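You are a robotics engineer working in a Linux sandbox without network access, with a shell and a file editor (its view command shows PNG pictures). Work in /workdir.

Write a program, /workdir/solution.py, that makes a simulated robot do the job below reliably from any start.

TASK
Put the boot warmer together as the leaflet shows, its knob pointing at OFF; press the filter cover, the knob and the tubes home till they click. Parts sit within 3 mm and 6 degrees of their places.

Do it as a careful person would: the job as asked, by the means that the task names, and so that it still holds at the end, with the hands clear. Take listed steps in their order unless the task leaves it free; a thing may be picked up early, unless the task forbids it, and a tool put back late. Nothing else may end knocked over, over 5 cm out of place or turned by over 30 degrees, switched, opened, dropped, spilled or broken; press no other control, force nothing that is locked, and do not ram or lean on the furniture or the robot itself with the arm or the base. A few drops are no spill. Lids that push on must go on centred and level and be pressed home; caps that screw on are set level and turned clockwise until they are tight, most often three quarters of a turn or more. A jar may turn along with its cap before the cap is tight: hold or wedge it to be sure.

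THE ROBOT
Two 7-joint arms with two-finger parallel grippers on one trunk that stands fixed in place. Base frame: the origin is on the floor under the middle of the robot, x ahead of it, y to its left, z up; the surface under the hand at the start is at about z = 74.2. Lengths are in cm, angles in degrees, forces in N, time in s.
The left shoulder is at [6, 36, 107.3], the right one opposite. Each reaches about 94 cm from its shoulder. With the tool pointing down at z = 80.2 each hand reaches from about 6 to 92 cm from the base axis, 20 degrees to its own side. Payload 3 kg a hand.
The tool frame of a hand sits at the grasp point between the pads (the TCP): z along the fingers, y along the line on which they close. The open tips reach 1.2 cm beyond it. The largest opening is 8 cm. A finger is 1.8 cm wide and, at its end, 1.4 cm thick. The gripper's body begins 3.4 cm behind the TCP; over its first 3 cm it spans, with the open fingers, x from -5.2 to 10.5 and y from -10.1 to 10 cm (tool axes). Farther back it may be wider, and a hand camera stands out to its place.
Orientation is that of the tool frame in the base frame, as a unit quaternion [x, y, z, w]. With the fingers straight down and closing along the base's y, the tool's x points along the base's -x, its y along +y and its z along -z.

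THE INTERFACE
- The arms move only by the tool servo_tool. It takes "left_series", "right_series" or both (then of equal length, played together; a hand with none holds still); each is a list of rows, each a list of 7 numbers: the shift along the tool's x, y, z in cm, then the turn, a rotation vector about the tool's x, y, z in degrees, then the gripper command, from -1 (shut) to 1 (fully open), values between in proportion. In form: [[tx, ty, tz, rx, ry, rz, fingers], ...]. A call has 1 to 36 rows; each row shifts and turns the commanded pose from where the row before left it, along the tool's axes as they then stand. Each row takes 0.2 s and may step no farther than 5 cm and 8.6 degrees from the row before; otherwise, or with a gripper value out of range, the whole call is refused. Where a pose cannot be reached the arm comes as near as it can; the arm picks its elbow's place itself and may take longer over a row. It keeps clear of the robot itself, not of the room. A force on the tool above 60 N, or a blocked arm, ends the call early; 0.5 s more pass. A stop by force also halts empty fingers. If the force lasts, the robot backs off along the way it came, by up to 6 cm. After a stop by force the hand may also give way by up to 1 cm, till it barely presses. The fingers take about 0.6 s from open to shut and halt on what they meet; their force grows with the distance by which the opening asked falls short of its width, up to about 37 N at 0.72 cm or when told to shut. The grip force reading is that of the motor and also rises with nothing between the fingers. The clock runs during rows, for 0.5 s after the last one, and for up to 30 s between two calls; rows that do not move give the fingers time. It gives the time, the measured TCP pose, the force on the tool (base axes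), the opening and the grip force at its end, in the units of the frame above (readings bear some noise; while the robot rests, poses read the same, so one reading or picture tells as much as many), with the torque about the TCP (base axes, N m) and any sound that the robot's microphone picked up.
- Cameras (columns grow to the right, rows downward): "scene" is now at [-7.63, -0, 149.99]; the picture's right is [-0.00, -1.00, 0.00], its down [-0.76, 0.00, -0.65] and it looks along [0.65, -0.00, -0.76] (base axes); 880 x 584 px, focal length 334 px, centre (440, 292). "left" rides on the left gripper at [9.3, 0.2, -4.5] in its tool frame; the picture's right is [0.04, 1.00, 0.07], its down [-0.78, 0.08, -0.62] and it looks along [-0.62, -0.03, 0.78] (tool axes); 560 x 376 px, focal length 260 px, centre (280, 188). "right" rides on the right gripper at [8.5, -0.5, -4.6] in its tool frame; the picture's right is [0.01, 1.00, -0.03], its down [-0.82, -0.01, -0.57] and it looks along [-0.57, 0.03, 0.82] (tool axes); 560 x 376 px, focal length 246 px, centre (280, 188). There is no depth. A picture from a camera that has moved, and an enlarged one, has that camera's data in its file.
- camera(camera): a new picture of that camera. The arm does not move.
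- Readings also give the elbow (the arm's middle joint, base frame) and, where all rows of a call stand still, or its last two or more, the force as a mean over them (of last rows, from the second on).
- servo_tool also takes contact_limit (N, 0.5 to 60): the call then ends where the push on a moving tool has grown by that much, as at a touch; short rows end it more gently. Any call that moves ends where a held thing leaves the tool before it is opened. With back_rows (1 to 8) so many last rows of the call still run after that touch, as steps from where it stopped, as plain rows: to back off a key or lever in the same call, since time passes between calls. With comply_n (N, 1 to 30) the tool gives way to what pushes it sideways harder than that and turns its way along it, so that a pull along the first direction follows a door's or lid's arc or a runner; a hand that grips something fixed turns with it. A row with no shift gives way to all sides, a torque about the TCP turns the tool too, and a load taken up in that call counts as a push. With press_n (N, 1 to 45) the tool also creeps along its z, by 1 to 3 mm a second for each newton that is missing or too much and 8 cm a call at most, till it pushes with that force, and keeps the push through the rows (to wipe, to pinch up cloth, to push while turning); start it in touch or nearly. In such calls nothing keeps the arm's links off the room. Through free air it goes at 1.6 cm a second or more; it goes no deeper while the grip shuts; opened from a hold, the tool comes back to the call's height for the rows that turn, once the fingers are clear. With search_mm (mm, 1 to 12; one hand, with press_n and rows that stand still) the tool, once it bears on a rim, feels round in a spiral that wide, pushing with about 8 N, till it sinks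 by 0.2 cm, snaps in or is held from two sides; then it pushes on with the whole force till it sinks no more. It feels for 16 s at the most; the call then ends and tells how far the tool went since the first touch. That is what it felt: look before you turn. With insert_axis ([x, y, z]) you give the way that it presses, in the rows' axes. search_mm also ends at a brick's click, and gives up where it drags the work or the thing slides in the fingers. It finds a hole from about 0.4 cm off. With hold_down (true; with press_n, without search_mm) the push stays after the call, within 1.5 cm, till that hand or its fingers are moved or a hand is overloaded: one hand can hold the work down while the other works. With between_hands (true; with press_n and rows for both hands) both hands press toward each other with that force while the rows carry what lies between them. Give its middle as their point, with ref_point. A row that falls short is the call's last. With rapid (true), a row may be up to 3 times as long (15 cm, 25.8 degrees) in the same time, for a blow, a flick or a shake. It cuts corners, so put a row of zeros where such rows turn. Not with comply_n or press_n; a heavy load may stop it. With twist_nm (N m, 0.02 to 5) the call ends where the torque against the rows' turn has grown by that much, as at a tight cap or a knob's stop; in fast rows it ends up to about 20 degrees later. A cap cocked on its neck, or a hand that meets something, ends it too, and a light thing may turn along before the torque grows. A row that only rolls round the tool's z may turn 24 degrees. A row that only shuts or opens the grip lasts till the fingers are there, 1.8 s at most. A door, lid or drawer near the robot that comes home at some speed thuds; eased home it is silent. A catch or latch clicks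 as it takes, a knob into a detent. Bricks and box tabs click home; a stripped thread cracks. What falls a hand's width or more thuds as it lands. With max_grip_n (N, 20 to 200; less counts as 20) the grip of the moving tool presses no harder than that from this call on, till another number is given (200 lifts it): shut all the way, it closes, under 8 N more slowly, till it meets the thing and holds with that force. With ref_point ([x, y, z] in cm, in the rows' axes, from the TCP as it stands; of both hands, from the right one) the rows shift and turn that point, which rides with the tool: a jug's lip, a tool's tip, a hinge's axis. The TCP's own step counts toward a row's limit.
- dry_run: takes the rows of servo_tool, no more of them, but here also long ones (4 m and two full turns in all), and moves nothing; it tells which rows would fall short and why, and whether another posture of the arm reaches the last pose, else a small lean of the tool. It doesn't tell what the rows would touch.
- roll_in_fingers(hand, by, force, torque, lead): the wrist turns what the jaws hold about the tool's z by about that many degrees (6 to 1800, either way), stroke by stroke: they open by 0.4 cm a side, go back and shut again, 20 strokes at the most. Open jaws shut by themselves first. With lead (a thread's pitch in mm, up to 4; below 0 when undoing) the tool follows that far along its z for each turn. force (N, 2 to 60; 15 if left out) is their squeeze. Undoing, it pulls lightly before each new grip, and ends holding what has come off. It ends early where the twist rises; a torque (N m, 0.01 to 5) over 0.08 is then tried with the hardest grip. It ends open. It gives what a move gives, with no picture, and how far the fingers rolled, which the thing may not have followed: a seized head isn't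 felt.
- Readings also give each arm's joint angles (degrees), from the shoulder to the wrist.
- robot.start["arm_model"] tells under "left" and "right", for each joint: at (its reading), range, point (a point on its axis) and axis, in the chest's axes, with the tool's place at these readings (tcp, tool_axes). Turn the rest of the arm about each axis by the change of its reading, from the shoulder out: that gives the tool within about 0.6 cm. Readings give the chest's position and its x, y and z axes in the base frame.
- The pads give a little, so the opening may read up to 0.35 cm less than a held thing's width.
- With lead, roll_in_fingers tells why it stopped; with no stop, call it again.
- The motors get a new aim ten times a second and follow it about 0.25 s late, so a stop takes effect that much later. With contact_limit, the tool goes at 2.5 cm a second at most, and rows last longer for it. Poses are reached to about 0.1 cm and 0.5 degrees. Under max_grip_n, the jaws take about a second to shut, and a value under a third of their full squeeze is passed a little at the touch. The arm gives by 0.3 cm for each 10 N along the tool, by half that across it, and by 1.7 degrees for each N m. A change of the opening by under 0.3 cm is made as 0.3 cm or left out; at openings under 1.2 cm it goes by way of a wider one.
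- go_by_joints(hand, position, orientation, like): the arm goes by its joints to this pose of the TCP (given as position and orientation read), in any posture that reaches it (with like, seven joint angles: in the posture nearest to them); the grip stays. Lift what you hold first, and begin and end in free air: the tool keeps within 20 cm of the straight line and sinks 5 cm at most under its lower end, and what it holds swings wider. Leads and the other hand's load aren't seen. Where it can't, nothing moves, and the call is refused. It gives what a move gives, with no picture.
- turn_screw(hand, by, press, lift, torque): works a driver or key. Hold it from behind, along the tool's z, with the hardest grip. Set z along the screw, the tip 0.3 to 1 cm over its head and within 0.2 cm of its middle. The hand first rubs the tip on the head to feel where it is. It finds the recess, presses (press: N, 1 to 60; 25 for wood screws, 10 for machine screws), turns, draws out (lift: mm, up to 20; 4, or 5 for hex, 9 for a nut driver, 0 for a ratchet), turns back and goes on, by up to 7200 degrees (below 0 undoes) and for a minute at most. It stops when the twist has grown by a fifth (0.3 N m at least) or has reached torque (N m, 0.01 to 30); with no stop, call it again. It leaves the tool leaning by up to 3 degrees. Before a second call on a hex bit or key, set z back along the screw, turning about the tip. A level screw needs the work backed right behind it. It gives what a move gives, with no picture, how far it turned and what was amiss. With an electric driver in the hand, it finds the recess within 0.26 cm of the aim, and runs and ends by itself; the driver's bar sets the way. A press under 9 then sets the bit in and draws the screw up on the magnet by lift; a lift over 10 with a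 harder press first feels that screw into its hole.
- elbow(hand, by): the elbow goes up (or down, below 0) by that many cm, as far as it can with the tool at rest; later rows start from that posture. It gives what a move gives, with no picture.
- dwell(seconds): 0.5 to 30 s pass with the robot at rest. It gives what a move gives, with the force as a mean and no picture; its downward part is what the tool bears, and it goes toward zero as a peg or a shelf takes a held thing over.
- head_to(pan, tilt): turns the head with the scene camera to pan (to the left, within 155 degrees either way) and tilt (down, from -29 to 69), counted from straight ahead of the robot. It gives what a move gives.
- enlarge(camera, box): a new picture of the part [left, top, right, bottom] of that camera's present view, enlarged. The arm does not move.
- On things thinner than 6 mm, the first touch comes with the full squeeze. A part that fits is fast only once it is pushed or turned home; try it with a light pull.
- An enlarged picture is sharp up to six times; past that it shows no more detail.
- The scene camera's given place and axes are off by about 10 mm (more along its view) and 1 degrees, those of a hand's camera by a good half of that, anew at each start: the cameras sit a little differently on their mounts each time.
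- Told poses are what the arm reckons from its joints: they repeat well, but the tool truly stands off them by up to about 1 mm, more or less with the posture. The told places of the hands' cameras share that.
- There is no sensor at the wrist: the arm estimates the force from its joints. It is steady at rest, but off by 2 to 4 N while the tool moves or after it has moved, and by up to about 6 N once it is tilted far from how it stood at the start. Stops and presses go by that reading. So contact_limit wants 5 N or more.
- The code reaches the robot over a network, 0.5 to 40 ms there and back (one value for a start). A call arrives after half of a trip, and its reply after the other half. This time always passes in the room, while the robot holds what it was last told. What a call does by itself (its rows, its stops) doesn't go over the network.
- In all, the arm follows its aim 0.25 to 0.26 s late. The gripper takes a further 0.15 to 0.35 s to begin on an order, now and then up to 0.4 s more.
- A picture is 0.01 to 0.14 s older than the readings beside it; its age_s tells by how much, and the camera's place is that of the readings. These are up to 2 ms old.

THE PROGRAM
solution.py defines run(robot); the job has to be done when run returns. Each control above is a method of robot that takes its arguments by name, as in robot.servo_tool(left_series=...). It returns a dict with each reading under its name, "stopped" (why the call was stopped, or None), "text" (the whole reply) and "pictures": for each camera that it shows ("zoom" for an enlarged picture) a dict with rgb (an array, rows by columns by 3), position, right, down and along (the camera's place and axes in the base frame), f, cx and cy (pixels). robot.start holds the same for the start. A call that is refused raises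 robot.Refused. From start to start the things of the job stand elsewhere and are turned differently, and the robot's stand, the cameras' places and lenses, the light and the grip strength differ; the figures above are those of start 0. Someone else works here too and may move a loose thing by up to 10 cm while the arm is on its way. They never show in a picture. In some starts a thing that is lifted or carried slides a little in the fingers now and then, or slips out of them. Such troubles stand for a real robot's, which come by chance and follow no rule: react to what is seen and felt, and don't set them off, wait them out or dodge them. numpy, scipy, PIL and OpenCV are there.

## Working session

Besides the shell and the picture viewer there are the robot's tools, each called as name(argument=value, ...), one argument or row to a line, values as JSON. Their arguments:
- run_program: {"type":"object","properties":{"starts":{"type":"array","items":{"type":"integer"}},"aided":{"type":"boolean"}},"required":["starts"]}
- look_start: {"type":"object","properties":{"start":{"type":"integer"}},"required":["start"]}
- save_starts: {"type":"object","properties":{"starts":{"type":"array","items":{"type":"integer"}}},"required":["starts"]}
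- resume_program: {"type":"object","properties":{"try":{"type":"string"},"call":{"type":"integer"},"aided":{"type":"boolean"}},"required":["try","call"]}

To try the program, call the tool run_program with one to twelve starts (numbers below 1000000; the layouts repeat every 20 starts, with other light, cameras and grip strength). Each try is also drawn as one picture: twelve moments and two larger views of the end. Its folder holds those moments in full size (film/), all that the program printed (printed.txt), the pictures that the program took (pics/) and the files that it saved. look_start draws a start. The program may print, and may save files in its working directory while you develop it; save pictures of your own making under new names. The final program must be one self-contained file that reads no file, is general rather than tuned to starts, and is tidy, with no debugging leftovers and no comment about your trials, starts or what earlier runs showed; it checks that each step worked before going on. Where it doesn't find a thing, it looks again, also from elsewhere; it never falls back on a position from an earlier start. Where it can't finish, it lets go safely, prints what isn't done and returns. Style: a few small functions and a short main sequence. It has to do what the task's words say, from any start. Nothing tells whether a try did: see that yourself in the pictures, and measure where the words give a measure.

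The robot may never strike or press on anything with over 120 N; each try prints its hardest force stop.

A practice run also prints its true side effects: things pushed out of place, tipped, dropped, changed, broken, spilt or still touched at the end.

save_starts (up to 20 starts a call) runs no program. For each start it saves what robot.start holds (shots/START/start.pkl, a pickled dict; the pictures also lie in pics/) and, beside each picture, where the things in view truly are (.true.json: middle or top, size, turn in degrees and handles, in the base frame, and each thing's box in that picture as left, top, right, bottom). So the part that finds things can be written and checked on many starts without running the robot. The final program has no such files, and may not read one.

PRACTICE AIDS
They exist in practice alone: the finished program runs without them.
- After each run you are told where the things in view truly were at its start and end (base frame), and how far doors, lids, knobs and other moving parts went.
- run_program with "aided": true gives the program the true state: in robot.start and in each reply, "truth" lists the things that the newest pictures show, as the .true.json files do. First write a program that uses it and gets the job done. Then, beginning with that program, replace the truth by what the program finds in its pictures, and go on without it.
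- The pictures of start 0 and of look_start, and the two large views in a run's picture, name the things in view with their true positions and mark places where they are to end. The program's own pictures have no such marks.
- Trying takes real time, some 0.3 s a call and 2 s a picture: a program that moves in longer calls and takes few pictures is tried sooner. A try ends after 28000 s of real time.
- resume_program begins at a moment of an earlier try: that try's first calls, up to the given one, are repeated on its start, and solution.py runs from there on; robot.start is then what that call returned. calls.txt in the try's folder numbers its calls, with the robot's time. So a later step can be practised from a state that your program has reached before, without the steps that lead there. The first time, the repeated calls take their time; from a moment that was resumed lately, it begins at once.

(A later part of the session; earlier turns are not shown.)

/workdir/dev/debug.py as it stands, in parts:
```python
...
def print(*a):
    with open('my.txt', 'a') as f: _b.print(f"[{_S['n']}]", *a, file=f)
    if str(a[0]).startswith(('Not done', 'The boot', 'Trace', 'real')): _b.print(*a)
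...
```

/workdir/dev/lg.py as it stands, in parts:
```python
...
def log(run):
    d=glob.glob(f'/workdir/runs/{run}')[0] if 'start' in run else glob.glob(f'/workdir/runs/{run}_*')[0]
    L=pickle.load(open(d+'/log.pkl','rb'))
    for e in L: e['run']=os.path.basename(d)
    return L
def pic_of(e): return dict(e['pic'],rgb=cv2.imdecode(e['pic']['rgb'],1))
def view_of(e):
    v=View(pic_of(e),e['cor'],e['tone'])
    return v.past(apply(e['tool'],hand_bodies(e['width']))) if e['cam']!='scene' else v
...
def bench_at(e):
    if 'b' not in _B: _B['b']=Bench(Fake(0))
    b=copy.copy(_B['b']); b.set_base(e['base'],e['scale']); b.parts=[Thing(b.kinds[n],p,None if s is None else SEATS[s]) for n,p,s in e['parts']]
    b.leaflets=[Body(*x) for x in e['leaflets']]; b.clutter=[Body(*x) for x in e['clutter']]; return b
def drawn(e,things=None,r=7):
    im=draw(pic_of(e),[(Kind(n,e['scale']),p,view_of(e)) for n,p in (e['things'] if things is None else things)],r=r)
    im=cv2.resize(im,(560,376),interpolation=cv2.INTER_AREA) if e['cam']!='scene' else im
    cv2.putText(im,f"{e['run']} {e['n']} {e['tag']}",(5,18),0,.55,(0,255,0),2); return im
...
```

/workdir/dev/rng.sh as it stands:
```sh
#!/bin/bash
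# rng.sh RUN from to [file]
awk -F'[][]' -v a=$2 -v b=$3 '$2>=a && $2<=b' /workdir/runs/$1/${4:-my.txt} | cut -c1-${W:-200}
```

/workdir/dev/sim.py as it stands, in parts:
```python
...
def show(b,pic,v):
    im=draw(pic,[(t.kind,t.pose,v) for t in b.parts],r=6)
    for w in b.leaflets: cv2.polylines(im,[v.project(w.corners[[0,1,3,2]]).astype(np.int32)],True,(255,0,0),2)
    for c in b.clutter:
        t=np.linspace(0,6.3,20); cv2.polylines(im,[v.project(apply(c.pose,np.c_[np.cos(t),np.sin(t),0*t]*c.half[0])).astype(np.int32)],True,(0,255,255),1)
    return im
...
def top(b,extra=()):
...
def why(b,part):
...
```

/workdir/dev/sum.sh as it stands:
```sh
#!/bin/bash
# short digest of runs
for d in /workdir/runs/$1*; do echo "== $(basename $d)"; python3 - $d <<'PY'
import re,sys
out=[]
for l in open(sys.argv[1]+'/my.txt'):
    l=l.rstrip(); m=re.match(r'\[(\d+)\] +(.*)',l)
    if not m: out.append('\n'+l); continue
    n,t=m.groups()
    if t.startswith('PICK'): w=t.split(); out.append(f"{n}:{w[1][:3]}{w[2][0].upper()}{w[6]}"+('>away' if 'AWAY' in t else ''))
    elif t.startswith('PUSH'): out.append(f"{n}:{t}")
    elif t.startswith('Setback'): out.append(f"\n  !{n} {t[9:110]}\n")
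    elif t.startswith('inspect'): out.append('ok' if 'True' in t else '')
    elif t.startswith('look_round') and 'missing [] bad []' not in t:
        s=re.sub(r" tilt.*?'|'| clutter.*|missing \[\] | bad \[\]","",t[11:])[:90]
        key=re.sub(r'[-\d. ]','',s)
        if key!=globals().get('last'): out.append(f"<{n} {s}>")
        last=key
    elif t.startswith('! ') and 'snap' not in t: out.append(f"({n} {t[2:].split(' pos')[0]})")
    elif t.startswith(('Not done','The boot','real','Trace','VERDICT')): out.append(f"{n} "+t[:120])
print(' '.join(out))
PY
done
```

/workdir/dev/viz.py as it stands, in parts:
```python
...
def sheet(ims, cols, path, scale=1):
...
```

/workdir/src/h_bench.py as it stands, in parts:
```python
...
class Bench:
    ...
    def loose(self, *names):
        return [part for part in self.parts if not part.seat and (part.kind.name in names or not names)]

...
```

run_program(
  starts=[60,62,63,66,68,70,71,72,74,75,77,78],
  aided=true,
)

```text
start 60: the program ran to its end; ended at 2324 s after 660 calls; force stops 0; side effects: none; picture: runs/031_start60/film.png
truly, at the start (base frame, cm): boot warmer base middle [64.1, 10.3, 77.6], turned 4.0 degrees; felt filter middle [54.7, 22.7, 75.0], turned 134.0 degrees; drip cup middle [67.7, -8.0, 75.0], turned 165.0 degrees; nozzle middle [58.5, 32.0, 77.5], turned 91.0 degrees; drip cup middle [69.8, -17.0, 75.0], turned 147.0 degrees; nozzle middle [48.4, 5.9, 77.5], turned -45.0 degrees; filter cover middle [56.8, -4.7, 75.3], turned 80.0 degrees; timer knob middle [75.7, 34.0, 75.0], turned -122.0 degrees; air tube middle [62.6, 39.2, 75.9], turned 100.0 degrees; air tube middle [57.6, -16.7, 75.9], turned -40.0 degrees; worn sole brush middle [60.2, 46.4, 76.3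], turned -80.0 degrees; thumb nut middle [52.3, 66.8, 77.6], turned -89.0 degrees; boot scraper middle [62.1, 67.0, 79.0], turned -89.0 degrees; new sole brush middle [62.1, 67.0, 77.1], turned -89.0 degrees
truly, at the end (base frame, cm): boot warmer base middle [64.2, 10.2, 77.6], turned 4.0 degrees; felt filter middle [60.4, 6.4, 79.8], turned -175.0 degrees; drip cup middle [69.7, 14.0, 81.8], turned 173.0 degrees; nozzle middle [58.5, 32.0, 77.5], turned 91.0 degrees; drip cup middle [58.2, 13.1, 81.8], turned 144.0 degrees; nozzle middle [48.4, 5.9, 77.5], turned -45.0 degrees; filter cover middle [60.3, 6.3, 80.1], turned 4.0 degrees; timer knob middle [69.1, 6.8, 79.9], turned 6.0 degrees; air tube middle [69.7, 14.0, 86.0], turned 110.0 degrees; air tube middle [58.2, 13.1, 86.0], turned -69.0 degrees; thumb nut middle [52.3, 66.8, 77.6], turned -89.0 degrees
Not done: a cup is not fitted; a nozzle is not fitted; a nozzle is not fitted.
real 1512 s, cpu 189

start 62: the program ran to its end; ended at 697 s after 271 calls; force stops 0; side effects: none; picture: runs/031_start62/film.png
truly, at the start (base frame, cm): boot warmer base middle [62.0, -18.8, 78.1], turned -109.0 degrees; felt filter middle [54.0, 6.2, 75.3], turned -147.0 degrees; drip cup middle [56.2, -41.7, 75.3], turned 75.0 degrees; nozzle middle [65.3, 10.6, 78.0], turned -53.0 degrees; drip cup middle [74.6, -24.0, 75.3], turned -8.0 degrees; nozzle middle [45.4, -9.4, 78.0], turned 17.0 degrees; filter cover middle [43.3, -18.0, 75.6], turned -92.0 degrees; timer knob middle [73.0, -36.9, 75.3], turned 93.0 degrees; air tube middle [76.5, 3.6, 76.2], turned -8.0 degrees; air tube middle [45.5, -39.5, 76.2], turned 124.0 degrees; worn sole brush middle [63.7, 23.3, 76.6],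 turned -93.0 degrees; leaflet middle [89.5, -25.3, 88.3], turned -95.0 degrees
truly, at the end (base frame, cm): boot warmer base middle [62.0, -18.8, 78.1], turned -109.0 degrees; felt filter middle [59.9, -13.5, 80.4], turned -109.0 degrees; drip cup middle [63.4, -25.6, 82.6], turned 59.0 degrees; nozzle middle [67.4, -14.1, 96.3], turned -56.0 degrees; drip cup middle [67.2, -14.2, 82.6], turned 63.0 degrees; nozzle middle [63.4, -25.7, 96.3], turned -49.0 degrees; filter cover middle [59.9, -13.4, 80.7], turned -109.0 degrees; timer knob middle [56.7, -22.2, 80.5], turned -108.0 degrees; air tube middle [63.4, -25.7, 87.0], turned 176.0 degrees; air tube middle [67.3, -14.2, 87.0], turned -79.0 degrees; thumb nut middle [50.2, 44.4, 78.0], turned -95.0 degrees; boot scraper middle [60.3, 43.4, 79.4], turned -95.0 degrees
truly, parts that move: light switch rocker turns from -7 (shut) to 7 (open) degrees: 7 at the start, 7 to 7 on the way, 7 at the end
The boot warmer is put together.
real 699 s, cpu 87

start 63: the program ran to its end; ended at 834 s after 307 calls; force stops 0; side effects: none; picture: runs/031_start63/film.png
truly, at the start (base frame, cm): boot warmer base middle [66.4, -16.6, 77.0], turned -93.0 degrees; felt filter middle [63.1, 7.5, 74.2], turned -130.0 degrees; drip cup middle [48.5, -38.6, 74.1], turned 119.0 degrees; nozzle middle [57.3, 16.5, 76.9], turned -128.0 degrees; drip cup middle [80.8, -25.4, 74.1], turned 111.0 degrees; nozzle middle [81.0, -12.4, 76.9], turned 53.0 degrees; filter cover middle [50.1, -16.1, 74.4], turned -161.0 degrees; timer knob middle [51.8, -5.9, 74.2], turned 132.0 degrees; air tube middle [77.1, 11.1, 75.1], turned 54.0 degrees; air tube middle [70.3, -38.9, 75.1], turned 21.0 degrees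; worn sole brush middle [67.5, 23.9, 75.4], turned -96.0 degrees; boot scraper middle [65.4, 43.2, 78.0], turned -98.0 degrees; thumb nut middle [55.8, 44.7, 76.7], turned -98.0 degrees; new sole brush middle [65.4, 43.2, 76.1], turned -98.0 degrees
truly, at the end (base frame, cm): boot warmer base middle [66.4, -16.5, 77.0], turned -93.0 degrees; felt filter middle [62.9, -11.9, 79.4], turned -93.0 degrees; drip cup middle [69.7, -22.9, 81.5], turned 128.0 degrees; nozzle middle [70.3, -10.6, 95.5], turned -162.0 degrees; drip cup middle [70.4, -10.5, 81.5], turned 58.0 degrees; nozzle middle [69.6, -22.9, 95.5], turned 69.0 degrees; filter cover middle [62.8, -11.9, 79.6], turned -93.0 degrees; timer knob middle [62.2, -21.3, 79.4], turned -93.0 degrees; air tube middle [69.7, -22.9, 86.0], turned -176.0 degrees; air tube middle [70.2, -10.5, 86.0], turned -92.0 degrees; thumb nut middle [55.8, 44.7, 76.7], turned -98.0 degrees
truly, parts that move: light switch rocker turns from -7 (shut) to 7 (open) degrees: 7 at the start, 7 to 7 on the way, 7 at the end
The boot warmer is put together.
real 809 s, cpu 101

start 66: the program ran to its end; ended at 639 s after 238 calls; force stops 0; side effects: none; picture: runs/031_start66/film.png
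truly, at the start (base frame, cm): boot warmer base middle [65.6, -13.8, 76.7], turned -79.0 degrees; felt filter middle [52.4, 1.4, 74.0], turned -59.0 degrees; drip cup middle [82.3, 11.1, 74.0], turned -63.0 degrees; nozzle middle [64.2, 2.9, 76.7], turned -158.0 degrees; drip cup middle [72.1, -44.9, 74.0], turned -111.0 degrees; nozzle middle [48.1, -30.5, 76.7], turned -119.0 degrees; filter cover middle [63.1, -42.2, 74.3], turned 111.0 degrees; timer knob middle [82.8, -25.9, 74.0], turned 25.0 degrees; air tube middle [81.6, -8.5, 74.9], turned -17.0 degrees; air tube middle [66.4, -31.3, 74.9], turned -104.0 degrees; worn sole brush middle [70.9, 22.1, 75.2], turned -70.0 degrees; thumb nut middle [55.6, 34.5, 76.5], turned -68.0 degrees; boot scraper middle [64.5, 38.0, 77.8], turned -68.0 degrees; new sole brush middle [64.5, 38.0, 76.0], turned -68.0 degrees; thumb nut middle [73.5, 41.6, 76.5], turned -68.0 degrees
truly, at the end (base frame, cm): boot warmer base middle [65.6, -13.9, 76.7], turned -79.0 degrees; felt filter middle [61.2, -10.2, 79.1], turned -79.0 degrees; drip cup middle [67.8, -7.2, 81.2], turned -109.0 degrees; nozzle middle [70.2, -19.2, 94.9], turned -175.0 degrees; drip cup middle [70.2, -19.2, 81.2], turned -88.0 degrees; nozzle middle [67.9, -7.2, 94.9], turned -60.0 degrees; filter cover middle [61.1, -10.3, 79.4], turned 102.0 degrees; timer knob middle [62.7, -19.4, 79.1], turned -78.0 degrees; air tube middle [70.2, -19.1, 85.6], turned 154.0 degrees; air tube middle [67.9, -7.2, 85.6], turned -83.0 degrees
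The boot warmer is put together.
real 713 s, cpu 110

start 68: the program ran to its end; ended at 949 s after 314 calls; force stops 0; side effects: none; picture: runs/031_start68/film.png
truly, at the start (base frame, cm): boot warmer base middle [66.8, 10.8, 77.3], turned -88.0 degrees; felt filter middle [51.6, 25.8, 74.5], turned -101.0 degrees; drip cup middle [78.2, 27.8, 74.4], turned 38.0 degrees; nozzle middle [53.4, 16.5, 77.2], turned 136.0 degrees; drip cup middle [51.2, -18.1, 74.4], turned 115.0 degrees; nozzle middle [76.4, -18.5, 77.2], turned -161.0 degrees; filter cover middle [49.0, -4.4, 74.7], turned 0.0 degrees; timer knob middle [67.5, -10.9, 74.5], turned 110.0 degrees; air tube middle [73.8, 37.7, 75.4], turned 75.0 degrees; air tube middle [81.4, 8.2, 75.4], turned -178.0 degrees; worn sole brush middle [57.2, 46.8, 75.6], turned -86.0 degrees; boot scraper middle [65.9, 66.1, 78.3], turned -97.0 degrees
truly, at the end (base frame, cm): boot warmer base middle [67.1, 10.7, 77.3], turned -89.0 degrees; felt filter middle [63.2, 15.2, 79.7], turned -89.0 degrees; drip cup middle [70.9, 4.7, 81.8], turned 61.0 degrees; nozzle middle [70.5, 16.9, 95.8], turned 104.0 degrees; drip cup middle [70.5, 17.0, 81.8], turned 116.0 degrees; nozzle middle [70.8, 4.6, 95.8], turned -98.0 degrees; filter cover middle [63.2, 15.1, 79.9], turned 92.0 degrees; timer knob middle [63.2, 5.6, 79.7], turned -87.0 degrees; air tube middle [70.5, 17.0, 86.3], turned 91.0 degrees; air tube middle [70.8, 4.6, 86.3], turned 1.0 degrees; worn sole brush middle [57.2, 46.8, 75.6], turned -86.0 degrees; thumb nut middle [56.3, 67.2, 77.0], turned -97.0 degrees
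truly, parts that move: light switch rocker turns from -7 (shut) to 7 (open) degrees: 7 at the start, 7 to 7 on the way, 7 at the end
The boot warmer is put together.
real 1006 s, cpu 204

start 70: the program ran to its end; ended at 683 s after 259 calls; force stops 0; side effects: none; picture: runs/031_start70/film.png
truly, at the start (base frame, cm): boot warmer base middle [58.7, 2.0, 78.9], turned -81.0 degrees; felt filter middle [43.7, 14.3, 75.9], turned -158.0 degrees; drip cup middle [62.9, -24.3, 75.8], turned -117.0 degrees; nozzle middle [65.1, 21.7, 78.8], turned 94.0 degrees; drip cup middle [38.1, -23.0, 75.8], turned 81.0 degrees; nozzle middle [41.9, 4.7, 78.8], turned 89.0 degrees; filter cover middle [53.7, 20.5, 76.2], turned -73.0 degrees; timer knob middle [49.2, -18.0, 75.9], turned -71.0 degrees; air tube middle [48.8, 31.5, 76.9], turned -83.0 degrees; air tube middle [62.5, -17.0, 82.9], turned 38.0 degrees; worn sole brush middle [60.0, 41.3, 77.0], turned -102.0 degrees; leaflet middle [86.0, -2.7, 88.3], turned -84.0 degrees; thumb nut middle [53.5, 58.9, 78.3], turned -93.0 degrees; boot scraper middle [63.1, 58.3, 79.7], turned -93.0 degrees
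truly, at the end (base frame, cm): boot warmer base middle [58.3, 1.8, 78.9], turned -80.0 degrees; felt filter middle [53.6, 5.9, 81.4], turned -80.0 degrees; drip cup middle [63.3, -4.0, 83.7], turned -76.0 degrees; nozzle middle [61.0, 8.9, 98.5], turned 88.0 degrees; drip cup middle [61.1, 9.0, 83.7], turned 133.0 degrees; nozzle middle [63.2, -4.0, 98.5], turned 128.0 degrees; filter cover middle [53.6, 5.8, 81.7], turned 100.0 degrees; timer knob middle [55.1, -4.1, 81.4], turned -81.0 degrees; air tube middle [61.0, 9.0, 88.4], turned -51.0 degrees; air tube middle [63.2, -4.0, 88.4], turned 65.0 degrees; thumb nut middle [53.5, 58.9, 78.3], turned -93.0 degrees; boot scraper middle [63.1, 58.3, 79.7], turned -93.0 degrees
The boot warmer is put together.
real 731 s, cpu 89

start 71: the program ran to its end; ended at 641 s after 242 calls; force stops 0; side effects: none; picture: runs/031_start71/film.png
truly, at the start (base frame, cm): boot warmer base middle [66.8, 5.0, 77.9], turned -165.0 degrees; felt filter middle [59.4, -25.5, 75.3], turned -159.0 degrees; drip cup middle [55.4, 18.6, 75.2], turned -115.0 degrees; nozzle middle [46.9, 13.9, 77.8], turned 34.0 degrees; drip cup middle [75.8, -11.0, 75.2], turned 9.0 degrees; nozzle middle [67.9, -29.9, 77.8], turned -136.0 degrees; filter cover middle [58.8, -8.8, 75.5], turned -9.0 degrees; timer knob middle [58.0, -33.4, 75.3], turned -2.0 degrees; air tube middle [72.8, 21.2, 76.1], turned 61.0 degrees; air tube middle [79.1, -26.4, 76.1], turned -174.0 degrees; worn sole brush middle [56.2, 30.1, 76.5], turned -76.0 degrees; boot scraper middle [52.6, 50.1, 79.1], turned -87.0 degrees; thumb nut middle [62.1, 50.6, 77.8], turned -87.0 degrees; new sole brush middle [52.6, 50.1, 77.2], turned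 -87.0 degrees; thumb nut middle [43.1, 49.5, 77.8], turned -87.0 degrees; leaflet middle [89.8, 54.4, 87.9], turned -86.0 degrees
truly, at the end (base frame, cm): boot warmer base middle [65.8, 5.1, 77.9], turned -166.0 degrees; drip cup middle [61.0, 0.4, 82.2], turned -118.0 degrees; nozzle middle [72.3, 3.2, 95.4], turned 0.0 degrees; drip cup middle [72.3, 3.1, 82.2], turned -57.0 degrees; nozzle middle [60.9, 0.4, 95.4], turned -92.0 degrees; filter cover middle [69.1, 9.6, 80.4], turned 14.0 degrees; timer knob middle [60.4, 7.7, 80.2], turned -165.0 degrees; air tube middle [60.9, 0.4, 86.4], turned -136.0 degrees; air tube middle [72.3, 3.2, 86.4], turned -92.0 degrees; thumb nut middle [43.1, 49.5, 77.8], turned -87.0 degrees; boot scraper middle [52.6, 50.1, 79.1], turned -87.0 degrees; new sole brush middle [52.6, 50.1, 77.2], turned -87.0 degrees; thumb nut middle [62.1, 50.6, 77.8], turned -87.0 degrees
truly, parts that move: light switch rocker turns from -7 (shut) to 7 (open) degrees: 7 at the start, 7 to 7 on the way, 7 at the end
The boot warmer is put together.
real 701 s, cpu 86

start 72: the program ran to its end; ended at 1725 s after 581 calls; force stops 0; side effects: warmer nozzle was dropped, not set down; picture: runs/031_start72/film.png
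truly, at the start (base frame, cm): boot warmer base middle [65.4, 14.9, 77.5], turned -95.0 degrees; felt filter middle [46.0, 35.6, 74.9], turned -101.0 degrees; drip cup middle [63.4, -13.2, 74.8], turned 150.0 degrees; nozzle middle [55.9, 34.9, 77.5], turned -94.0 degrees; drip cup middle [50.6, -9.4, 74.8], turned -80.0 degrees; nozzle middle [63.9, -2.2, 77.5], turned -18.0 degrees; filter cover middle [81.8, -7.7, 75.1], turned 157.0 degrees; timer knob middle [72.0, 33.6, 74.9], turned -173.0 degrees; air tube middle [71.9, 39.6, 75.7], turned -82.0 degrees; air tube middle [83.3, 4.7, 75.7], turned 169.0 degrees; worn sole brush middle [63.4, 50.4, 76.1], turned -87.0 degrees; thumb nut middle [46.5, 64.2, 77.4], turned -85.0 degrees; boot scraper middle [56.1, 65.1, 78.7], turned -85.0 degrees
truly, at the end (base frame, cm): boot warmer base middle [65.8, 14.5, 77.5], turned -98.0 degrees; felt filter middle [62.9, 19.2, 79.8], turned -98.0 degrees; drip cup middle [68.3, 8.2, 81.8], turned 124.0 degrees; nozzle middle [68.3, 13.2, 82.2], turned 17.0 degrees; drip cup middle [70.0, 19.8, 81.8], turned -29.0 degrees; nozzle middle [70.0, 19.8, 95.0], turned -12.0 degrees; filter cover middle [62.9, 19.2, 80.0], turned 82.0 degrees; timer knob middle [61.4, 10.4, 79.8], turned -98.0 degrees; air tube middle [70.0, 19.8, 86.0], turned 63.0 degrees; air tube middle [68.3, 8.3, 86.0], turned -113.0 degrees; thumb nut middle [46.5, 64.2, 77.4], turned -85.0 degrees; boot scraper middle [56.1, 65.1, 78.7], turned -85.0 degrees; new sole brush middle [56.1, 65.1, 76.9], turned -85.0 degrees
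truly, parts that move: light switch rocker turns from -7 (shut) to 7 (open) degrees: 7 at the start, 7 to 7 on the way, 7 at the end
Not done: a nozzle is not fitted.
real 1460 s, cpu 334

start 74: the program ran to its end; ended at 835 s after 288 calls; force stops 0; side effects: none; picture: runs/031_start74/film.png
truly, at the start (base frame, cm): boot warmer base middle [64.3, 2.4, 78.1], turned -76.0 degrees; felt filter middle [58.6, 21.4, 75.3], turned -32.0 degrees; drip cup middle [45.8, -24.8, 75.3], turned -117.0 degrees; nozzle middle [49.1, 14.0, 78.1], turned 50.0 degrees; drip cup middle [43.4, -8.5, 75.3], turned 163.0 degrees; nozzle middle [64.1, -18.5, 78.1], turned -19.0 degrees; filter cover middle [55.8, -16.0, 75.6], turned -90.0 degrees; timer knob middle [68.9, 20.0, 75.3], turned 104.0 degrees; air tube middle [77.9, -1.7, 81.9], turned -18.0 degrees; air tube middle [77.1, -16.1, 76.2], turned 0.0 degrees; leaflet middle [92.1, 3.8, 87.7], turned -92.0 degrees; worn sole brush middle [56.8, 41.3, 76.6], turned -91.0 degrees
truly, at the end (base frame, cm): boot warmer base middle [64.3, 2.4, 78.1], turned -76.0 degrees; felt filter middle [59.5, 5.9, 80.5], turned -76.0 degrees; drip cup middle [69.3, -2.6, 82.7], turned -115.0 degrees; nozzle middle [66.3, 9.3, 96.6], turned 66.0 degrees; drip cup middle [66.3, 9.2, 82.7], turned -158.0 degrees; nozzle middle [69.2, -2.7, 96.6], turned 13.0 degrees; filter cover middle [59.5, 5.9, 80.8], turned 104.0 degrees; timer knob middle [61.6, -3.4, 80.6], turned -76.0 degrees; air tube middle [66.3, 9.3, 87.1], turned -104.0 degrees; air tube middle [69.3, -2.7, 87.1], turned -68.0 degrees; thumb nut middle [46.1, 59.6, 78.0], turned -85.0 degrees; boot scraper middle [56.2, 60.4, 79.4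], turned -85.0 degrees; new sole brush middle [56.2, 60.4, 77.4], turned -85.0 degrees; worn sole brush middle [56.8, 41.3, 76.6], turned -91.0 degrees
The boot warmer is put together.
real 868 s, cpu 154

start 75: the program ran to its end; ended at 1776 s after 617 calls; force stops 0; side effects: none; picture: runs/031_start75/film.png
truly, at the start (base frame, cm): boot warmer base middle [48.0, -14.7, 78.0], turned -17.0 degrees; felt filter middle [30.5, 3.3, 75.0], turned -45.0 degrees; drip cup middle [48.5, 13.0, 75.0], turned 69.0 degrees; nozzle middle [44.4, 0.8, 77.9], turned 59.0 degrees; drip cup middle [39.9, -34.9, 75.0], turned -80.0 degrees; nozzle middle [33.4, -26.7, 77.9], turned -142.0 degrees; filter cover middle [29.2, -13.3, 75.3], turned 58.0 degrees; timer knob middle [25.4, -40.0, 75.0], turned 71.0 degrees; air tube middle [61.3, 9.0, 76.0], turned 130.0 degrees; air tube middle [46.7, -27.1, 82.0], turned 26.0 degrees; worn sole brush middle [52.7, 22.5, 76.2], turned -87.0 degrees; leaflet middle [79.1, -21.2, 88.3], turned -94.0 degrees; boot scraper middle [49.5, 39.6, 78.9], turned -97.0 degrees; thumb nut middle [59.2, 38.4, 77.5], turned -97.0 degrees; new sole brush middle [49.5, 39.6, 77.0], turned -97.0 degrees; thumb nut middle [39.7, 40.7, 77.5], turned -97.0 degrees
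truly, at the end (base frame, cm): boot warmer base middle [48.0, -14.7, 78.0], turned -17.0 degrees; felt filter middle [42.3, -17.2, 80.5], turned -17.0 degrees; drip cup middle [55.3, -13.0, 84.6], turned 38.0 degrees; nozzle middle [41.9, -34.7, 77.9], turned 98.0 degrees; drip cup middle [55.3, -12.9, 82.8], turned 144.0 degrees; nozzle middle [55.9, -38.8, 77.9], turned -109.0 degrees; filter cover middle [42.3, -17.2, 80.8], turned 163.0 degrees; timer knob middle [51.8, -20.3, 80.5], turned -16.0 degrees; air tube middle [42.8, -9.2, 87.5], turned 103.0 degrees; air tube middle [55.3, -13.0, 87.5], turned 78.0 degrees; thumb nut middle [39.7, 40.7, 77.5], turned -97.0 degrees; boot scraper middle [49.5, 39.6, 78.9], turned -97.0 degrees; new sole brush middle [49.5, 39.6, 77.0], turned -97.0 degrees
truly, parts that move: light switch rocker turns from -7 (shut) to 7 (open) degrees: 7 at the start, 7 to 7 on the way, 7 at the end
Not done: a cup is not fitted; a cup is not fitted; a nozzle is not fitted; a nozzle is not fitted.
real 1432 s, cpu 290

start 77: the program ran to its end; ended at 679 s after 251 calls; force stops 0; side effects: none; picture: runs/031_start77/film.png
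truly, at the start (base frame, cm): boot warmer base middle [51.6, 5.2, 76.8], turned -81.0 degrees; felt filter middle [40.5, -14.9, 74.1], turned 78.0 degrees; drip cup middle [64.2, -14.4, 74.1], turned -124.0 degrees; nozzle middle [39.3, 24.8, 76.7], turned -176.0 degrees; drip cup middle [54.6, -10.7, 74.1], turned -109.0 degrees; nozzle middle [40.0, -6.4, 76.7], turned -148.0 degrees; filter cover middle [37.8, 6.1, 74.3], turned -41.0 degrees; timer knob middle [32.1, 34.5, 74.1], turned 75.0 degrees; air tube middle [52.0, 27.4, 75.0], turned -143.0 degrees; air tube middle [66.6, 6.2, 75.0], turned 1.0 degrees; leaflet middle [82.3, 18.0, 86.9], turned -91.0 degrees; light switch rocker middle [95.7, 27.2, 123.5], turned to 7.0 degrees (shut -7.0, open 7.0); worn sole brush middle [39.7, 41.7, 75.4], turned -100.0 degrees
truly, at the end (base frame, cm): boot warmer base middle [51.6, 5.2, 76.8], turned -81.0 degrees; felt filter middle [47.2, 8.9, 79.1], turned 100.0 degrees; drip cup middle [56.0, -0.2, 81.2], turned -78.0 degrees; nozzle middle [54.0, 11.7, 94.7], turned 146.0 degrees; drip cup middle [54.0, 11.7, 81.2], turned -111.0 degrees; nozzle middle [56.0, -0.2, 94.7], turned -108.0 degrees; filter cover middle [47.2, 8.9, 79.4], turned -80.0 degrees; timer knob middle [48.5, -0.2, 79.1], turned -81.0 degrees; air tube middle [54.0, 11.7, 85.5], turned 39.0 degrees; air tube middle [56.0, -0.1, 85.5], turned -111.0 degrees; thumb nut middle [37.2, 59.3, 76.8], turned -80.0 degrees; boot scraper middle [47.0, 60.9, 78.1], turned -80.0 degrees; worn sole brush middle [39.7, 41.7, 75.4], turned -100.0 degrees; new sole brush middle [47.0, 60.9, 76.2], turned -80.0 degrees; thumb nut middle [56.9, 62.6, 76.8], turned -80.0 degrees
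truly, parts that move: light switch rocker turns from -7 (shut) to 7 (open) degrees: 7 at the start, 7 to 7 on the way, 7 at the end
The boot warmer is put together.
real 704 s, cpu 107

start 78: the program ran to its end; ended at 733 s after 276 calls; force stops 0; side effects: none; picture: runs/031_start78/film.png
truly, at the start (base frame, cm): boot warmer base middle [57.2, 0.2, 77.9], turned -99.0 degrees; felt filter middle [61.6, -18.7, 74.9], turned -97.0 degrees; drip cup middle [70.4, -24.6, 74.9], turned -31.0 degrees; nozzle middle [72.2, 11.6, 77.8], turned 151.0 degrees; drip cup middle [40.2, -0.5, 74.9], turned 81.0 degrees; nozzle middle [60.0, -26.3, 77.8], turned -31.0 degrees; filter cover middle [67.9, 18.9, 75.2], turned -15.0 degrees; timer knob middle [45.1, -24.8, 74.9], turned -59.0 degrees; air tube middle [48.2, 21.2, 75.9], turned -114.0 degrees; air tube middle [39.9, -15.2, 75.9], turned -33.0 degrees; worn sole brush middle [59.2, 38.6, 76.1], turned -86.0 degrees; boot scraper middle [48.1, 56.6, 78.7], turned -92.0 degrees; leaflet middle [87.0, -3.0, 86.5], turned -91.0 degrees; new sole brush middle [48.1, 56.6, 76.8], turned -92.0 degrees; thumb nut middle [57.8, 56.3, 77.4], turned -92.0 degrees; thumb nut middle [38.4, 57.0, 77.4], turned -92.0 degrees
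truly, at the end (base frame, cm): boot warmer base middle [57.1, 0.3, 77.9], turned -99.0 degrees; felt filter middle [53.9, 5.6, 80.4], turned -99.0 degrees; drip cup middle [59.8, -6.7, 82.7], turned 7.0 degrees; nozzle middle [61.9, 6.2, 97.5], turned 125.0 degrees; drip cup middle [61.9, 6.2, 82.7], turned 159.0 degrees; nozzle middle [59.8, -6.8, 97.5], turned -13.0 degrees; filter cover middle [53.9, 5.6, 80.7], turned -99.0 degrees; timer knob middle [52.1, -4.3, 80.4], turned -99.0 degrees; air tube middle [61.9, 6.1, 87.4], turned -69.0 degrees; air tube middle [59.8, -6.8, 87.4], turned -90.0 degrees; thumb nut middle [38.4, 57.0, 77.4], turned -92.0 degrees; boot scraper middle [48.1, 56.6, 78.7], turned -92.0 degrees; new sole brush middle [48.1, 56.6, 76.8], turned -92.0 degrees; thumb nut middle [57.8, 56.3, 77.4], turned -92.0 degrees
The boot warmer is put together.
real 764 s, cpu 102
```

```bash
cd /workdir; for s in 62 63 66 68 70 71 74 77 78; do dev/sum.sh 031_start$s; done | cut -c1-420; for s in 60 72 75; do dev/sum.sh 031_start$s | cut -c1-420 | head -8; done
```

```text
== 031_start62
(20 go_by_joints l {}  []) (35 go_by_joints r {}  []) 47:felR0 ok 68:covR0  ok 95:knoR0 (106 servo_tool r {'press_n': 10, 'search_mm': 4} ht hand): it sank and bears again, or is held from two sides [])  ok 122:cupR0>away 136:tubR30 (148 go_by_joints r {}  []) ok 164:tubL15 (178 go_by_joints l {}  [])  ok 203:cupR0 ok 220:cupR0 ok 236:nozR0 ok 254:nozR0 ok 270 The boot warmer is put together. 271 VERDICT [] clicks 4 
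== 031_start63
(21 go_by_joints l {}  []) (35 go_by_joints r {}  []) 47:felL15 ok 67:covR0 ok 85:knoR0 
  !87 the knob is not where it was seen.
 91:knoR0 (103 servo_tool r {'press_n': 10, 'search_mm': 4} ht hand): it sank and bears again, or is held from two sides [])  ok 119:cupR0>away (127 servo_tool r {} stopped in row 19 (right hand): the held thing left the tool ['heard: thud']) 
  !128 the cup slipped.
 
  !130 the cup slipped.
 133:nozR0>away 146:tubR45  ok 182:tubL15 
  !185 the tube lies otherwise than it was seen.
 <188 bad [tube err [-1.62  1.03  0.05]]> 188:tubL15 
  !192 the tube lies otherwise than it was seen.
 196:tubL15 (209 go_by_joints l {}  [])  ok 238:cupR0 (249 servo_tool r {}  ['heard: thud']) ok 254:cupL0 (266 servo_tool l {}  ['heard: thud']) ok 273:nozR0 ok 289:nozR0 ok 306 The boot warmer is put together. 307 VERDICT [] clicks 4 307 real 809 s, cpu 101
== 031_start66
(21 go_by_joints l {}  []) (35 go_by_joints r {}  []) 47:felR0 ok 66:covR0 ok 85:knoR0 (103 go_by_joints r {}  []) ok 105:tubR0>away 120:tubR31 ok 147:tubL31 (167 go_by_joints l {}  []) <169 bad [knob err [0.24 0.14 0.11], base err [0.17 0.17 0.19]]> ok 170:cupR0 <184 bad [knob err [0.24 0.14 0.11], cup err [0.22 0.24 0.11], base err [0.17 0.17 0.19]]> ok 185:cupL15 ok 203:nozR0 <220 bad [knob err [0.24 0.14 0.11], c
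== 031_start68
(21 go_by_joints l {}  []) (36 go_by_joints r {}  []) 49:felL8 ok 67:covL0 ok 84:knoR0 (96 servo_tool r {'press_n': 10, 'search_mm': 4}  [])  ok 115:PUSH tube [-3.   -0.09  0.  ] <127 bad [tube err [2.61 0.   0.04]]> 127:PUSH tube [-3.   -0.14  0.  ] 
  !131 the tube lies otherwise than it was seen.
 <136 missing [tube]> 138:tubL15 
  !142 the tube lies otherwise than it was seen.
 145:PUSH tube [ 0.17 -4.5  -0.  ] 158:PUSH tube [ 0.03 -3.   -0.  ] 170:tubR10>away 186:tubL30 ok 213:tubL15 ok 242:cupL0 ok 260:cupL15 ok 279:nozL0 ok 295:nozR0 <312 bad [felt err [ 0.27 -0.07  0.02], cover err [0.27 0.03 0.07], knob err [0.31 0.01 0.01], > ok 313 The boot warmer is put together. 314 VERDICT [] clicks 4 314 real 1006 s, cpu 204
== 031_start70
(37 go_by_joints r {}  []) 50:felR0 ok 71:covL30 (82 servo_tool l {'press_n': 10, 'search_mm': 4} ft hand): it sank and bears again, or is held from two sides [])  ok 99:knoL0 (111 servo_tool l {'press_n': 10, 'search_mm': 4} ft hand): it sank and bears again, or is held from two sides [])  ok 127:tubR0  ok 154:tubR45  ok 193:cupR0 (204 servo_tool r {}  ['heard: thud']) ok 209:cupL0 (222 servo_tool l {}  ['heard: thu
== 031_start71
(20 go_by_joints l {}  []) <35 bad [tube err [-0.73 -0.21 -0.15]]> 47:felR0 ok 66:covL15 ok 86:knoR0 (98 servo_tool r {'press_n': 10, 'search_mm': 4}  [])  ok 116:tubR45 ok 146:tubL0 ok 174:cupR0 ok 191:cupR0 ok 208:nozR0 ok 224:nozR0 ok 241 The boot warmer is put together. 242 VERDICT [] clicks 4 242 real 701 s, cpu 86
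== 031_start74
(20 go_by_joints l {}  []) (35 go_by_joints r {}  []) 49:felL0 ok 67:covL15 ok 86:knoL15 (97 servo_tool l {'press_n': 10, 'search_mm': 4} ft hand): it sank and bears again, or is held from two sides [])  ok 116:PUSH tube [-2.98  0.35 -0.  ] 127:tubR20>away 142:tubR0 
  !145 the tube lies otherwise than it was seen.
 149:tubR0 
  !153 the tube lies otherwise than it was seen.
 156:tubL15>away 170:tubL0 ok 188:tubL15 ok 217:cupL0 ok 235:cupL0 ok 253:nozR0 ok 269:nozR0 ok 287 The boot warmer is put together. 288 VERDICT ['nozzle 0.25 0', 'nozzle 0.28 0'] clicks 4 288 real 868 s, cpu 154
== 031_start77
(20 go_by_joints l {}  []) (35 go_by_joints r {}  []) 49:felL15 ok 69:covR0 ok 86:knoR38  ok 114:PUSH tube [ 0.17 -7.   -0.  ] 123:tubR45>away 138:tubL0 ok 155:tubL15 ok 183:cupR0 ok 199:cupR0 ok 216:nozL0 ok 233:nozR0 ok 250 The boot warmer is put together. 251 VERDICT [] clicks 4 251 real 704 s, cpu 107
== 031_start78
(21 go_by_joints l {}  []) <39 bad [base err [-0.15  0.14 -0.23]]> 49:nozR0>away 63:felR0 ok 83:nozL0>away 96:covL15  ok 123:knoL0  ok 152:tubR30 ok 181:tubR38 ok 206:cupR0 (218 servo_tool r {}  ['heard: thud']) ok 224:cupR0 (238 servo_tool r {}  ['heard: thud']) ok 244:nozR0 ok 260:nozR0 ok 275 The boot warmer is put together. 276 VERDICT [] clicks 4 276 real 764 s, cpu 102
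== 031_start60
(21 go_by_joints l {}  []) (36 go_by_joints r {}  []) 48:felL7 ok 66:covR0 ok 85:knoL0 (98 servo_tool l {'press_n': 10, 'search_mm': 4} ft hand): it sank and bears again, or is held from two sides []) (105 go_by_joints l {}  [])  ok 118:PUSH tube [-2.96 -0.52 -0.  ] 127:tubR45 (147 servo_tool r {'press_n': 10, 'search_mm': 4}  [])  ok 165:tubL40 (187 servo_tool l {'press_n': 10, 'search_mm': 4} ft hand): it sank and 
  !235 the cup does not sit right.
 <237 missing [cup]> 
  !260 no cup is to be seen.
 
  !282 no cup is to be seen.
 
== 031_start72
(20 go_by_joints l {}  []) (35 go_by_joints r {}  []) 47:nozL0>away 59:felL0 ok 77:covR15 (89 servo_tool r {'press_n': 10, 'search_mm': 4} ht hand): it sank and bears again, or is held from two sides []) (96 go_by_joints r {}  [])  ok 107:knoL0 (118 servo_tool l {'press_n': 10, 'search_mm': 4} ft hand): it sank and bears again, or is held from two sides [])  ok 135:tubR20>away 153:tubL45 (172 servo_tool l {'press_n':
  !282 the nozzle slipped.
 
  !284 the nozzle slipped.
 287:nozR30 (307 servo_tool r {'press_n': 10, 'search_mm': 4} ht hand): it sank and bears again, or is held from two sides [])  
  !315 the nozzle does not sit right.
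 <317 missing [nozzle] bad [felt err [ 0.35  0.19 -0.05], cover err [ 0.35  0.19 -0.02], knob er> 
== 031_start75
(21 go_by_joints l {}  []) (34 go_by_joints r {}  []) <37 missing [knob]> 67:felL0 ok 97:nozR30>away 118:nozR0>away 139:tubR0>away 159:cupR15>away 
  !193 no way was found to take the cover.
 
  !204 no way was found to take the cover.
 
  !215 no way was found to take the cover.
 
```

```bash
cd /workdir; W=190 dev/rng.sh 031_start60 200 237; echo; W=190 dev/rng.sh 031_start72 270 317; cd dev; python3 lg.py 031_start60:218,235
```

```text
[200]  pressed True
[200]  inspect False
[203]  sighted tube s0.92 off [ 0.    0.02 -0.04] [-0.3  0.2  1.2] err [ 0.09  0.08 -0.04] tilt 0.4/0
[203]  inspect True
[203] PICK cup right cost 1.8 lean 0 [ 70.04 -17.17  75.03] to seat
[205]  close s0.91 moved [-0.21  0.14  0.  ] err [ 0.02 -0.03  0.03] tilt 0.0/0
[211]  hold s0.76 w 5.31 slid [-0.1   0.04 -0.01] [ 0.   -0.04  0.  ] err [ 0.08 -0.02  0.06] tilt 0.5/0
[211]  seat s0.00 (array([-0.06, -0.08, -0.02]), array([0.  , 0.02, 0.27]))
[213]  lowered [ 0.02  0.01 -0.05]
[219]  sighted cup s0.93 off [ 0.    0.08 -0.06] [-0.  -1.1  0.5] err [0.14 0.05 0.01] tilt 1.1/0
[219]  inspect True
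[219] PICK cup left cost 2.1 lean 0 [67.88 -8.14 75.03] to seat
[222]  close s0.92 moved [-0.26  0.25  0.  ] err [-0.08  0.11  0.03] tilt 0.0/0
[228]  hold s0.77 w 5.16 slid [-0.21 -0.03  0.21] [-0.14 -1.32 -0.  ] err [-0.08 -0.07 -0.18] tilt 1.1/0
[228]  seat s0.00 (array([-0.26,  0.15, -0.03]), array([ 0.02, -0.03, -0.21]))
[230]  lowered [ 0.1  -0.1  -0.07]
[235]  sighted cup s0.00 off [ 0.    0.1  -0.03] [-0.  -0.   0.2] err [0.09 0.05 0.04] tilt 0.0/0
[235]  inspect False
[235] Setback: the cup does not sit right.
[237]  sighted cup s0.00 off [ 0.    0.1  -0.03] [-0.2 -0.1  0.3] err [0.09 0.05 0.04] tilt 0.2/0
[237] look_round missing ['cup'] bad [] clutter 9

[273] look_round missing [] bad ['felt err [ 0.26  0.11 -0.05] tilt 0.0/0 yaw -0.0', 'cover err [ 0.36  0.21 -0.02] tilt 0.0/0 yaw -0.0', 'knob err [ 0.42  0.08 -0.06] tilt 0.0/0 yaw -1.0', 
[274]  sighted nozzle s0.75 off [ 0.    0.16 -0.21] [1.2 0.7 0.2] err [ 0.36  0.23 -0.17] tilt 1.4/0
[274]  inspect True
[274] PICK nozzle left cost 0.1 lean 0 [49.44  3.07 77.43] to seat
[276]  close s0.98 moved [-0.11  0.04  0.  ] err [ 0.04  0.11 -0.07] tilt 0.3/0
[281] ! servo_tool l {} stopped in row 7 (left hand): the held thing left the tool ['heard: thud'] pos [52.95, 3.5, 92.94] F [0.9, -0.6, -0.4] w 2.5
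[282] Setback: the nozzle slipped.
[284] Setback: the nozzle slipped.
[287]  sighted nozzle s0.06 off [ 0.   -0.02  1.03] [-1.4  1.9  0.2] err [ -0.66 -11.6    1.07] tilt 2.3/0
[287] look_round missing [] bad ['felt err [ 0.26  0.11 -0.05] tilt 0.0/0 yaw -0.0', 'cover err [ 0.36  0.21 -0.02] tilt 0.0/0 yaw -0.0', 'knob err [ 0.42  0.08 -0.06] tilt 0.0/0 yaw -1.0', 
[287] PICK nozzle right cost 7.7 lean 30 [55.66 -8.48 76.07] to seat
[289]  close s0.73 moved [-0.14 -0.05  0.  ] err [-0.08  0.07  0.07] tilt 90.0/93
[295]  hold s0.62 w 3.96 slid [ 0.52  0.02 -0.5 ] [  0.04 -18.24  -0.05] err [ 0.14 -0.71 -0.19] tilt 18.5/3
[295]  seat s0.00 False
[296]  seat s0.00 False
[300] look_round missing [] bad ['felt err [ 0.26  0.11 -0.05] tilt 0.0/0 yaw -0.0', 'cover err [ 0.36  0.21 -0.02] tilt 0.0/0 yaw -0.0', 'knob err [ 0.42  0.08 -0.06] tilt 0.0/0 yaw -1.0', 
[304]  hold s0.64 w 3.94 slid [ 0.11 -0.02  0.03] [ 0.01 -0.   -0.02] err [-0.07 -0.83  0.07] tilt 0.2/23
[304]  seat s0.00 (array([-0.49, -0.42, -0.01]), array([ 0.01, -0.  , -0.07]))
[307] ! servo_tool r {'press_n': 10, 'search_mm': 4} ht hand): it sank and bears again, or is held from two sides [] pos [68.37, 9.93, 97.04] F [2.2, 1.6, 1.0] w 3.96
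[307]  lowered [0.11 0.26 0.69]
[314] look_round missing [] bad ['felt err [ 0.35  0.19 -0.05] tilt 0.0/0 yaw -0.2', 'cover err [ 0.35  0.19 -0.02] tilt 0.0/0 yaw -0.2', 'knob err [ 0.41  0.13 -0.06] tilt 0.0/0 yaw -0.2', 
[315]  sighted nozzle s0.11 off [ 0.   -0.53  1.16] [-1.   1.  -0.3] err [ -1.27 -11.94   1.2 ] tilt 1.4/0
[315]  inspect False
[315] Setback: the nozzle does not sit right.
[317]  sighted nozzle s0.09 off [ 0.   -0.53  1.19] [-0.4  1.1 -0.4] err [ -1.27 -11.94   1.23] tilt 1.1/0
[317] look_round missing ['nozzle'] bad ['felt err [ 0.35  0.19 -0.05] tilt 0.0/0 yaw -0.2', 'cover err [ 0.35  0.19 -0.02] tilt 0.0/0 yaw -0.2', 'knob err [ 0.41  0.13 -0.06] tilt 0.0/0 yaw
```

```bash
cd /workdir/dev; python3 - <<'EOF'
from lg import *
ims=[cv2.resize(drawn(e),(500,334)) for r,n in (('031_start60',235),('031_start72',289),('031_start72',295),('031_start72',304)) for e in log(r) if e['n']==n]
sheet(ims,2,'/tmp/v.png')
EOF
./sum.sh 031_start75 | tr -d '\n' | sed 's/(\([0-9]*\) go_by[^)]*)//g' | cut -c1-2200
```

```text
== 031_start75  <37 missing [knob]> 67:felL0 ok 97:nozR30>away 118:nozR0>away 139:tubR0>away 159:cupR15>away   !193 no way was found to take the cover.   !204 no way was found to take the cover.   !215 no way was found to take the cover.   !227 no way was found to take the cover.   !237 no way was found to take the cover.   !249 no way was found to take the cover.   !260 no way was found to take the cover.   !272 no way was found to take the cover.   !283 no way was found to take the cover.   !295 no way was found to take the cover.   !308 no way was found to take the cover. 310:covL30 ok 330:knoR45>away 342:knoL0 (354 servo_tool l {'press_n': 10, 'search_mm': 4} ft hand): it sank and bears again, or is held from two sides [])  ok 375:tubR0 ok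 393:tubR15  ok 429:cupR0 (441 servo_tool r {}  ['heard: thud'])    !445 the cup does not sit right. <448 missing [cup]> 468:cupR0    !486 the cup does not sit right.    !490 the cup does not sit right.    !494 the cup does not sit right. 495:nozL15>away    !515 the cup does not sit right.   !535 no way was found to take the cup.    !540 the cup does not sit right.    !544 the cup does not sit right.    !548 the cup does not sit right.    !552 the cup does not sit right.   !572 no way was found to take the cup.    !577 the cup does not sit right.    !581 the cup does not sit right.    !585 the cup does not sit right.   !604 no way was found to take the cup.    !609 the cup does not sit right.    !613 the cup does not sit right. 616 Not done: a cup is not fitted; a cup is not fitted; a nozzle is not fitted; a nozzle is not fitted. 617 VERDICT ['cup 13.01 0', 'nozzle 32.33 0', 'nozzle 32.32 0'] clicks 4 617 real 1432 s, cpu 290
```

View /tmp/v.png

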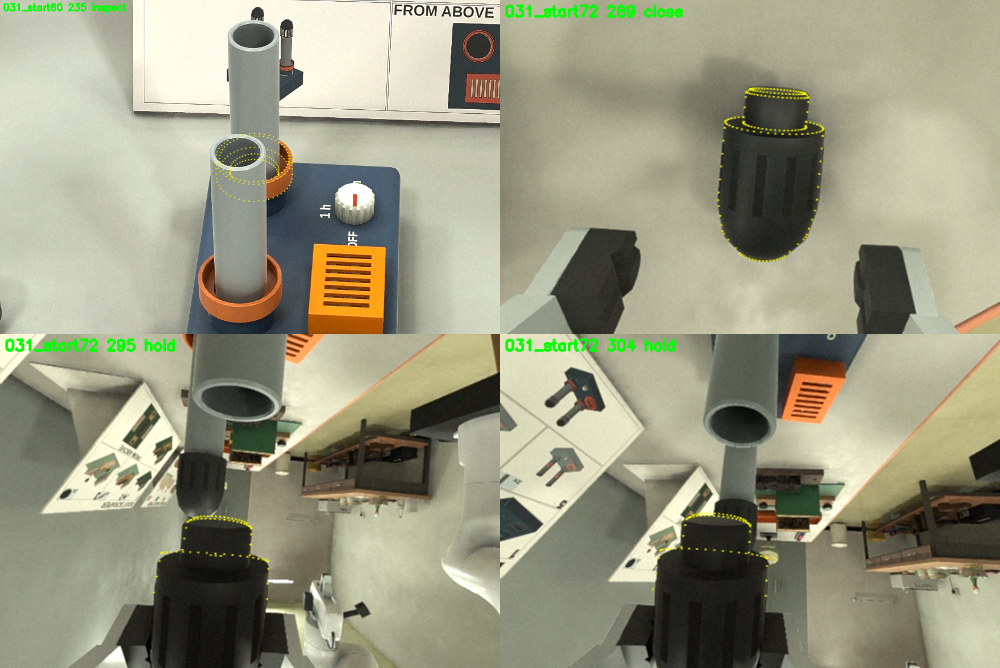

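```bash
cd /workdir/dev; python3 - <<'EOF'
from lg import *
L=log('031_start75')
R=[e for e in L if e['tag']=='round']
print([e['n'] for e in R][:22])
ims=[]
for n in (97,195,310):
    e=min(R,key=lambda e:abs(e['n']-n)); b=bench_at(e)
    why(b,b.loose('cover')[0]); ims.append(top(b))
e=min(R,key=lambda e:abs(e['n']-195)); b=bench_at(e)
ims.append(cv2.resize(show(b,pic_of(e),view_of(e)),(600,350)))
sheet(ims[1:2]+ims[3:],2,'/tmp/v.png')
EOF
./sum.sh 025_start55 | cut -c1-400; cat t12.py
```

```text
[37, 46, 48, 58, 86, 110, 131, 151, 175, 195, 206, 217, 229, 239, 251, 262, 274, 285, 297, 310, 329, 342]
cover [ 29.1  -13.28  75.34] reach 53 / 68
   + l w5.5 yaw-122 p30 gap0.1 base sph18 place[2]
   + l w5.5 yaw58 p-30 gap0.1 base sph21 place[4]
   + l w5.5 yaw-122 p-0 gap-0.0 base sph18 place[1]
   - r w5.5 yaw-122 p-30 gap-0.9 base sph31 place[None]
   - l w5.5 yaw-122 p45 gap-1.0 nozzle sph38 place[None]
cover [ 29.11 -13.27  75.34] reach 53 / 68
   + l w5.5 yaw-123 p30 gap0.1 base sph18 place[2]
   + l w5.5 yaw57 p-30 gap0.1 base sph21 place[3]
   + l w5.5 yaw-123 p38 gap0.0 base sph30 place[3]
   - l w5.5 yaw-123 p45 gap-0.7 base sph30 place[None]
   - l w5.5 yaw57 p30 gap-1.7 base sph9 place[]
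cover [ 29.1  -13.31  75.34] reach 53 / 68
   + l w5.5 yaw-123 p30 gap0.1 base sph18 place[2]
   + l w5.5 yaw57 p-30 gap0.1 base sph21 place[3]
   + l w5.5 yaw-123 p38 gap0.0 base sph30 place[3]
   - l w5.5 yaw-123 p45 gap-0.7 base sph30 place[None]
   - l w5.5 yaw57 p30 gap-1.7 base sph9 place[]
== 025_start55
43:felL0 ok 64:PUSH cover [-1.6  -2.54 -0.  ] 74:covL7 ok 95:knoR45>away 108:knoR15 
  !110 the knob is not where it was seen.
 112:knoR0 ok 138:tubL0 ok 165:tubL30 ok 195:cupR0 ok 212:cupL15 (225 servo_tool l {'press_n': 10, 'search_mm': 4} ft hand): it sank and bears again, or is held from two sides []) ok 232:nozL0 ok 249:nozL0 ok 269 The boot warmer is put together. 269 VERDICT [] clicks 4 269 real 572 s, cpu 78
from lg import *
for d in sorted(glob.glob('/workdir/runs/*'))[-int(sys.argv[1]):]:
    try: L=log(os.path.basename(d))
    except Exception: continue
    for e in L:
        if e.get('tag')!='hold' or 'before' not in e: continue
        n=e['things'][0][0]
        if n=='felt': continue
        kind=Kind(n,e['scale']); v=view_of(e); v=v.at(inverse(e['tool'])@v.pose); h0=e['before']
        s,h=firm_hold(kind,h0,v)
        ts=[t for t in e['truth'] if NAMES.get(t['name'])==n]
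        t=min(ts,key=lambda t:norm(place_of(e['tool']@h)-t['centre'])) if ts else None
        print(e['run'],e['n'],n,f"{s:.2f}",place_of(h)-place_of(h0),h0[:3,:3]@turn_between(h0,h),t and (place_of(e['tool']@h)-t['centre'],round(tilt_of(e['tool']@h)),t['tilt']),'vs old',round(distance(e['tool']@h,e['things'][0][1]),2))
```

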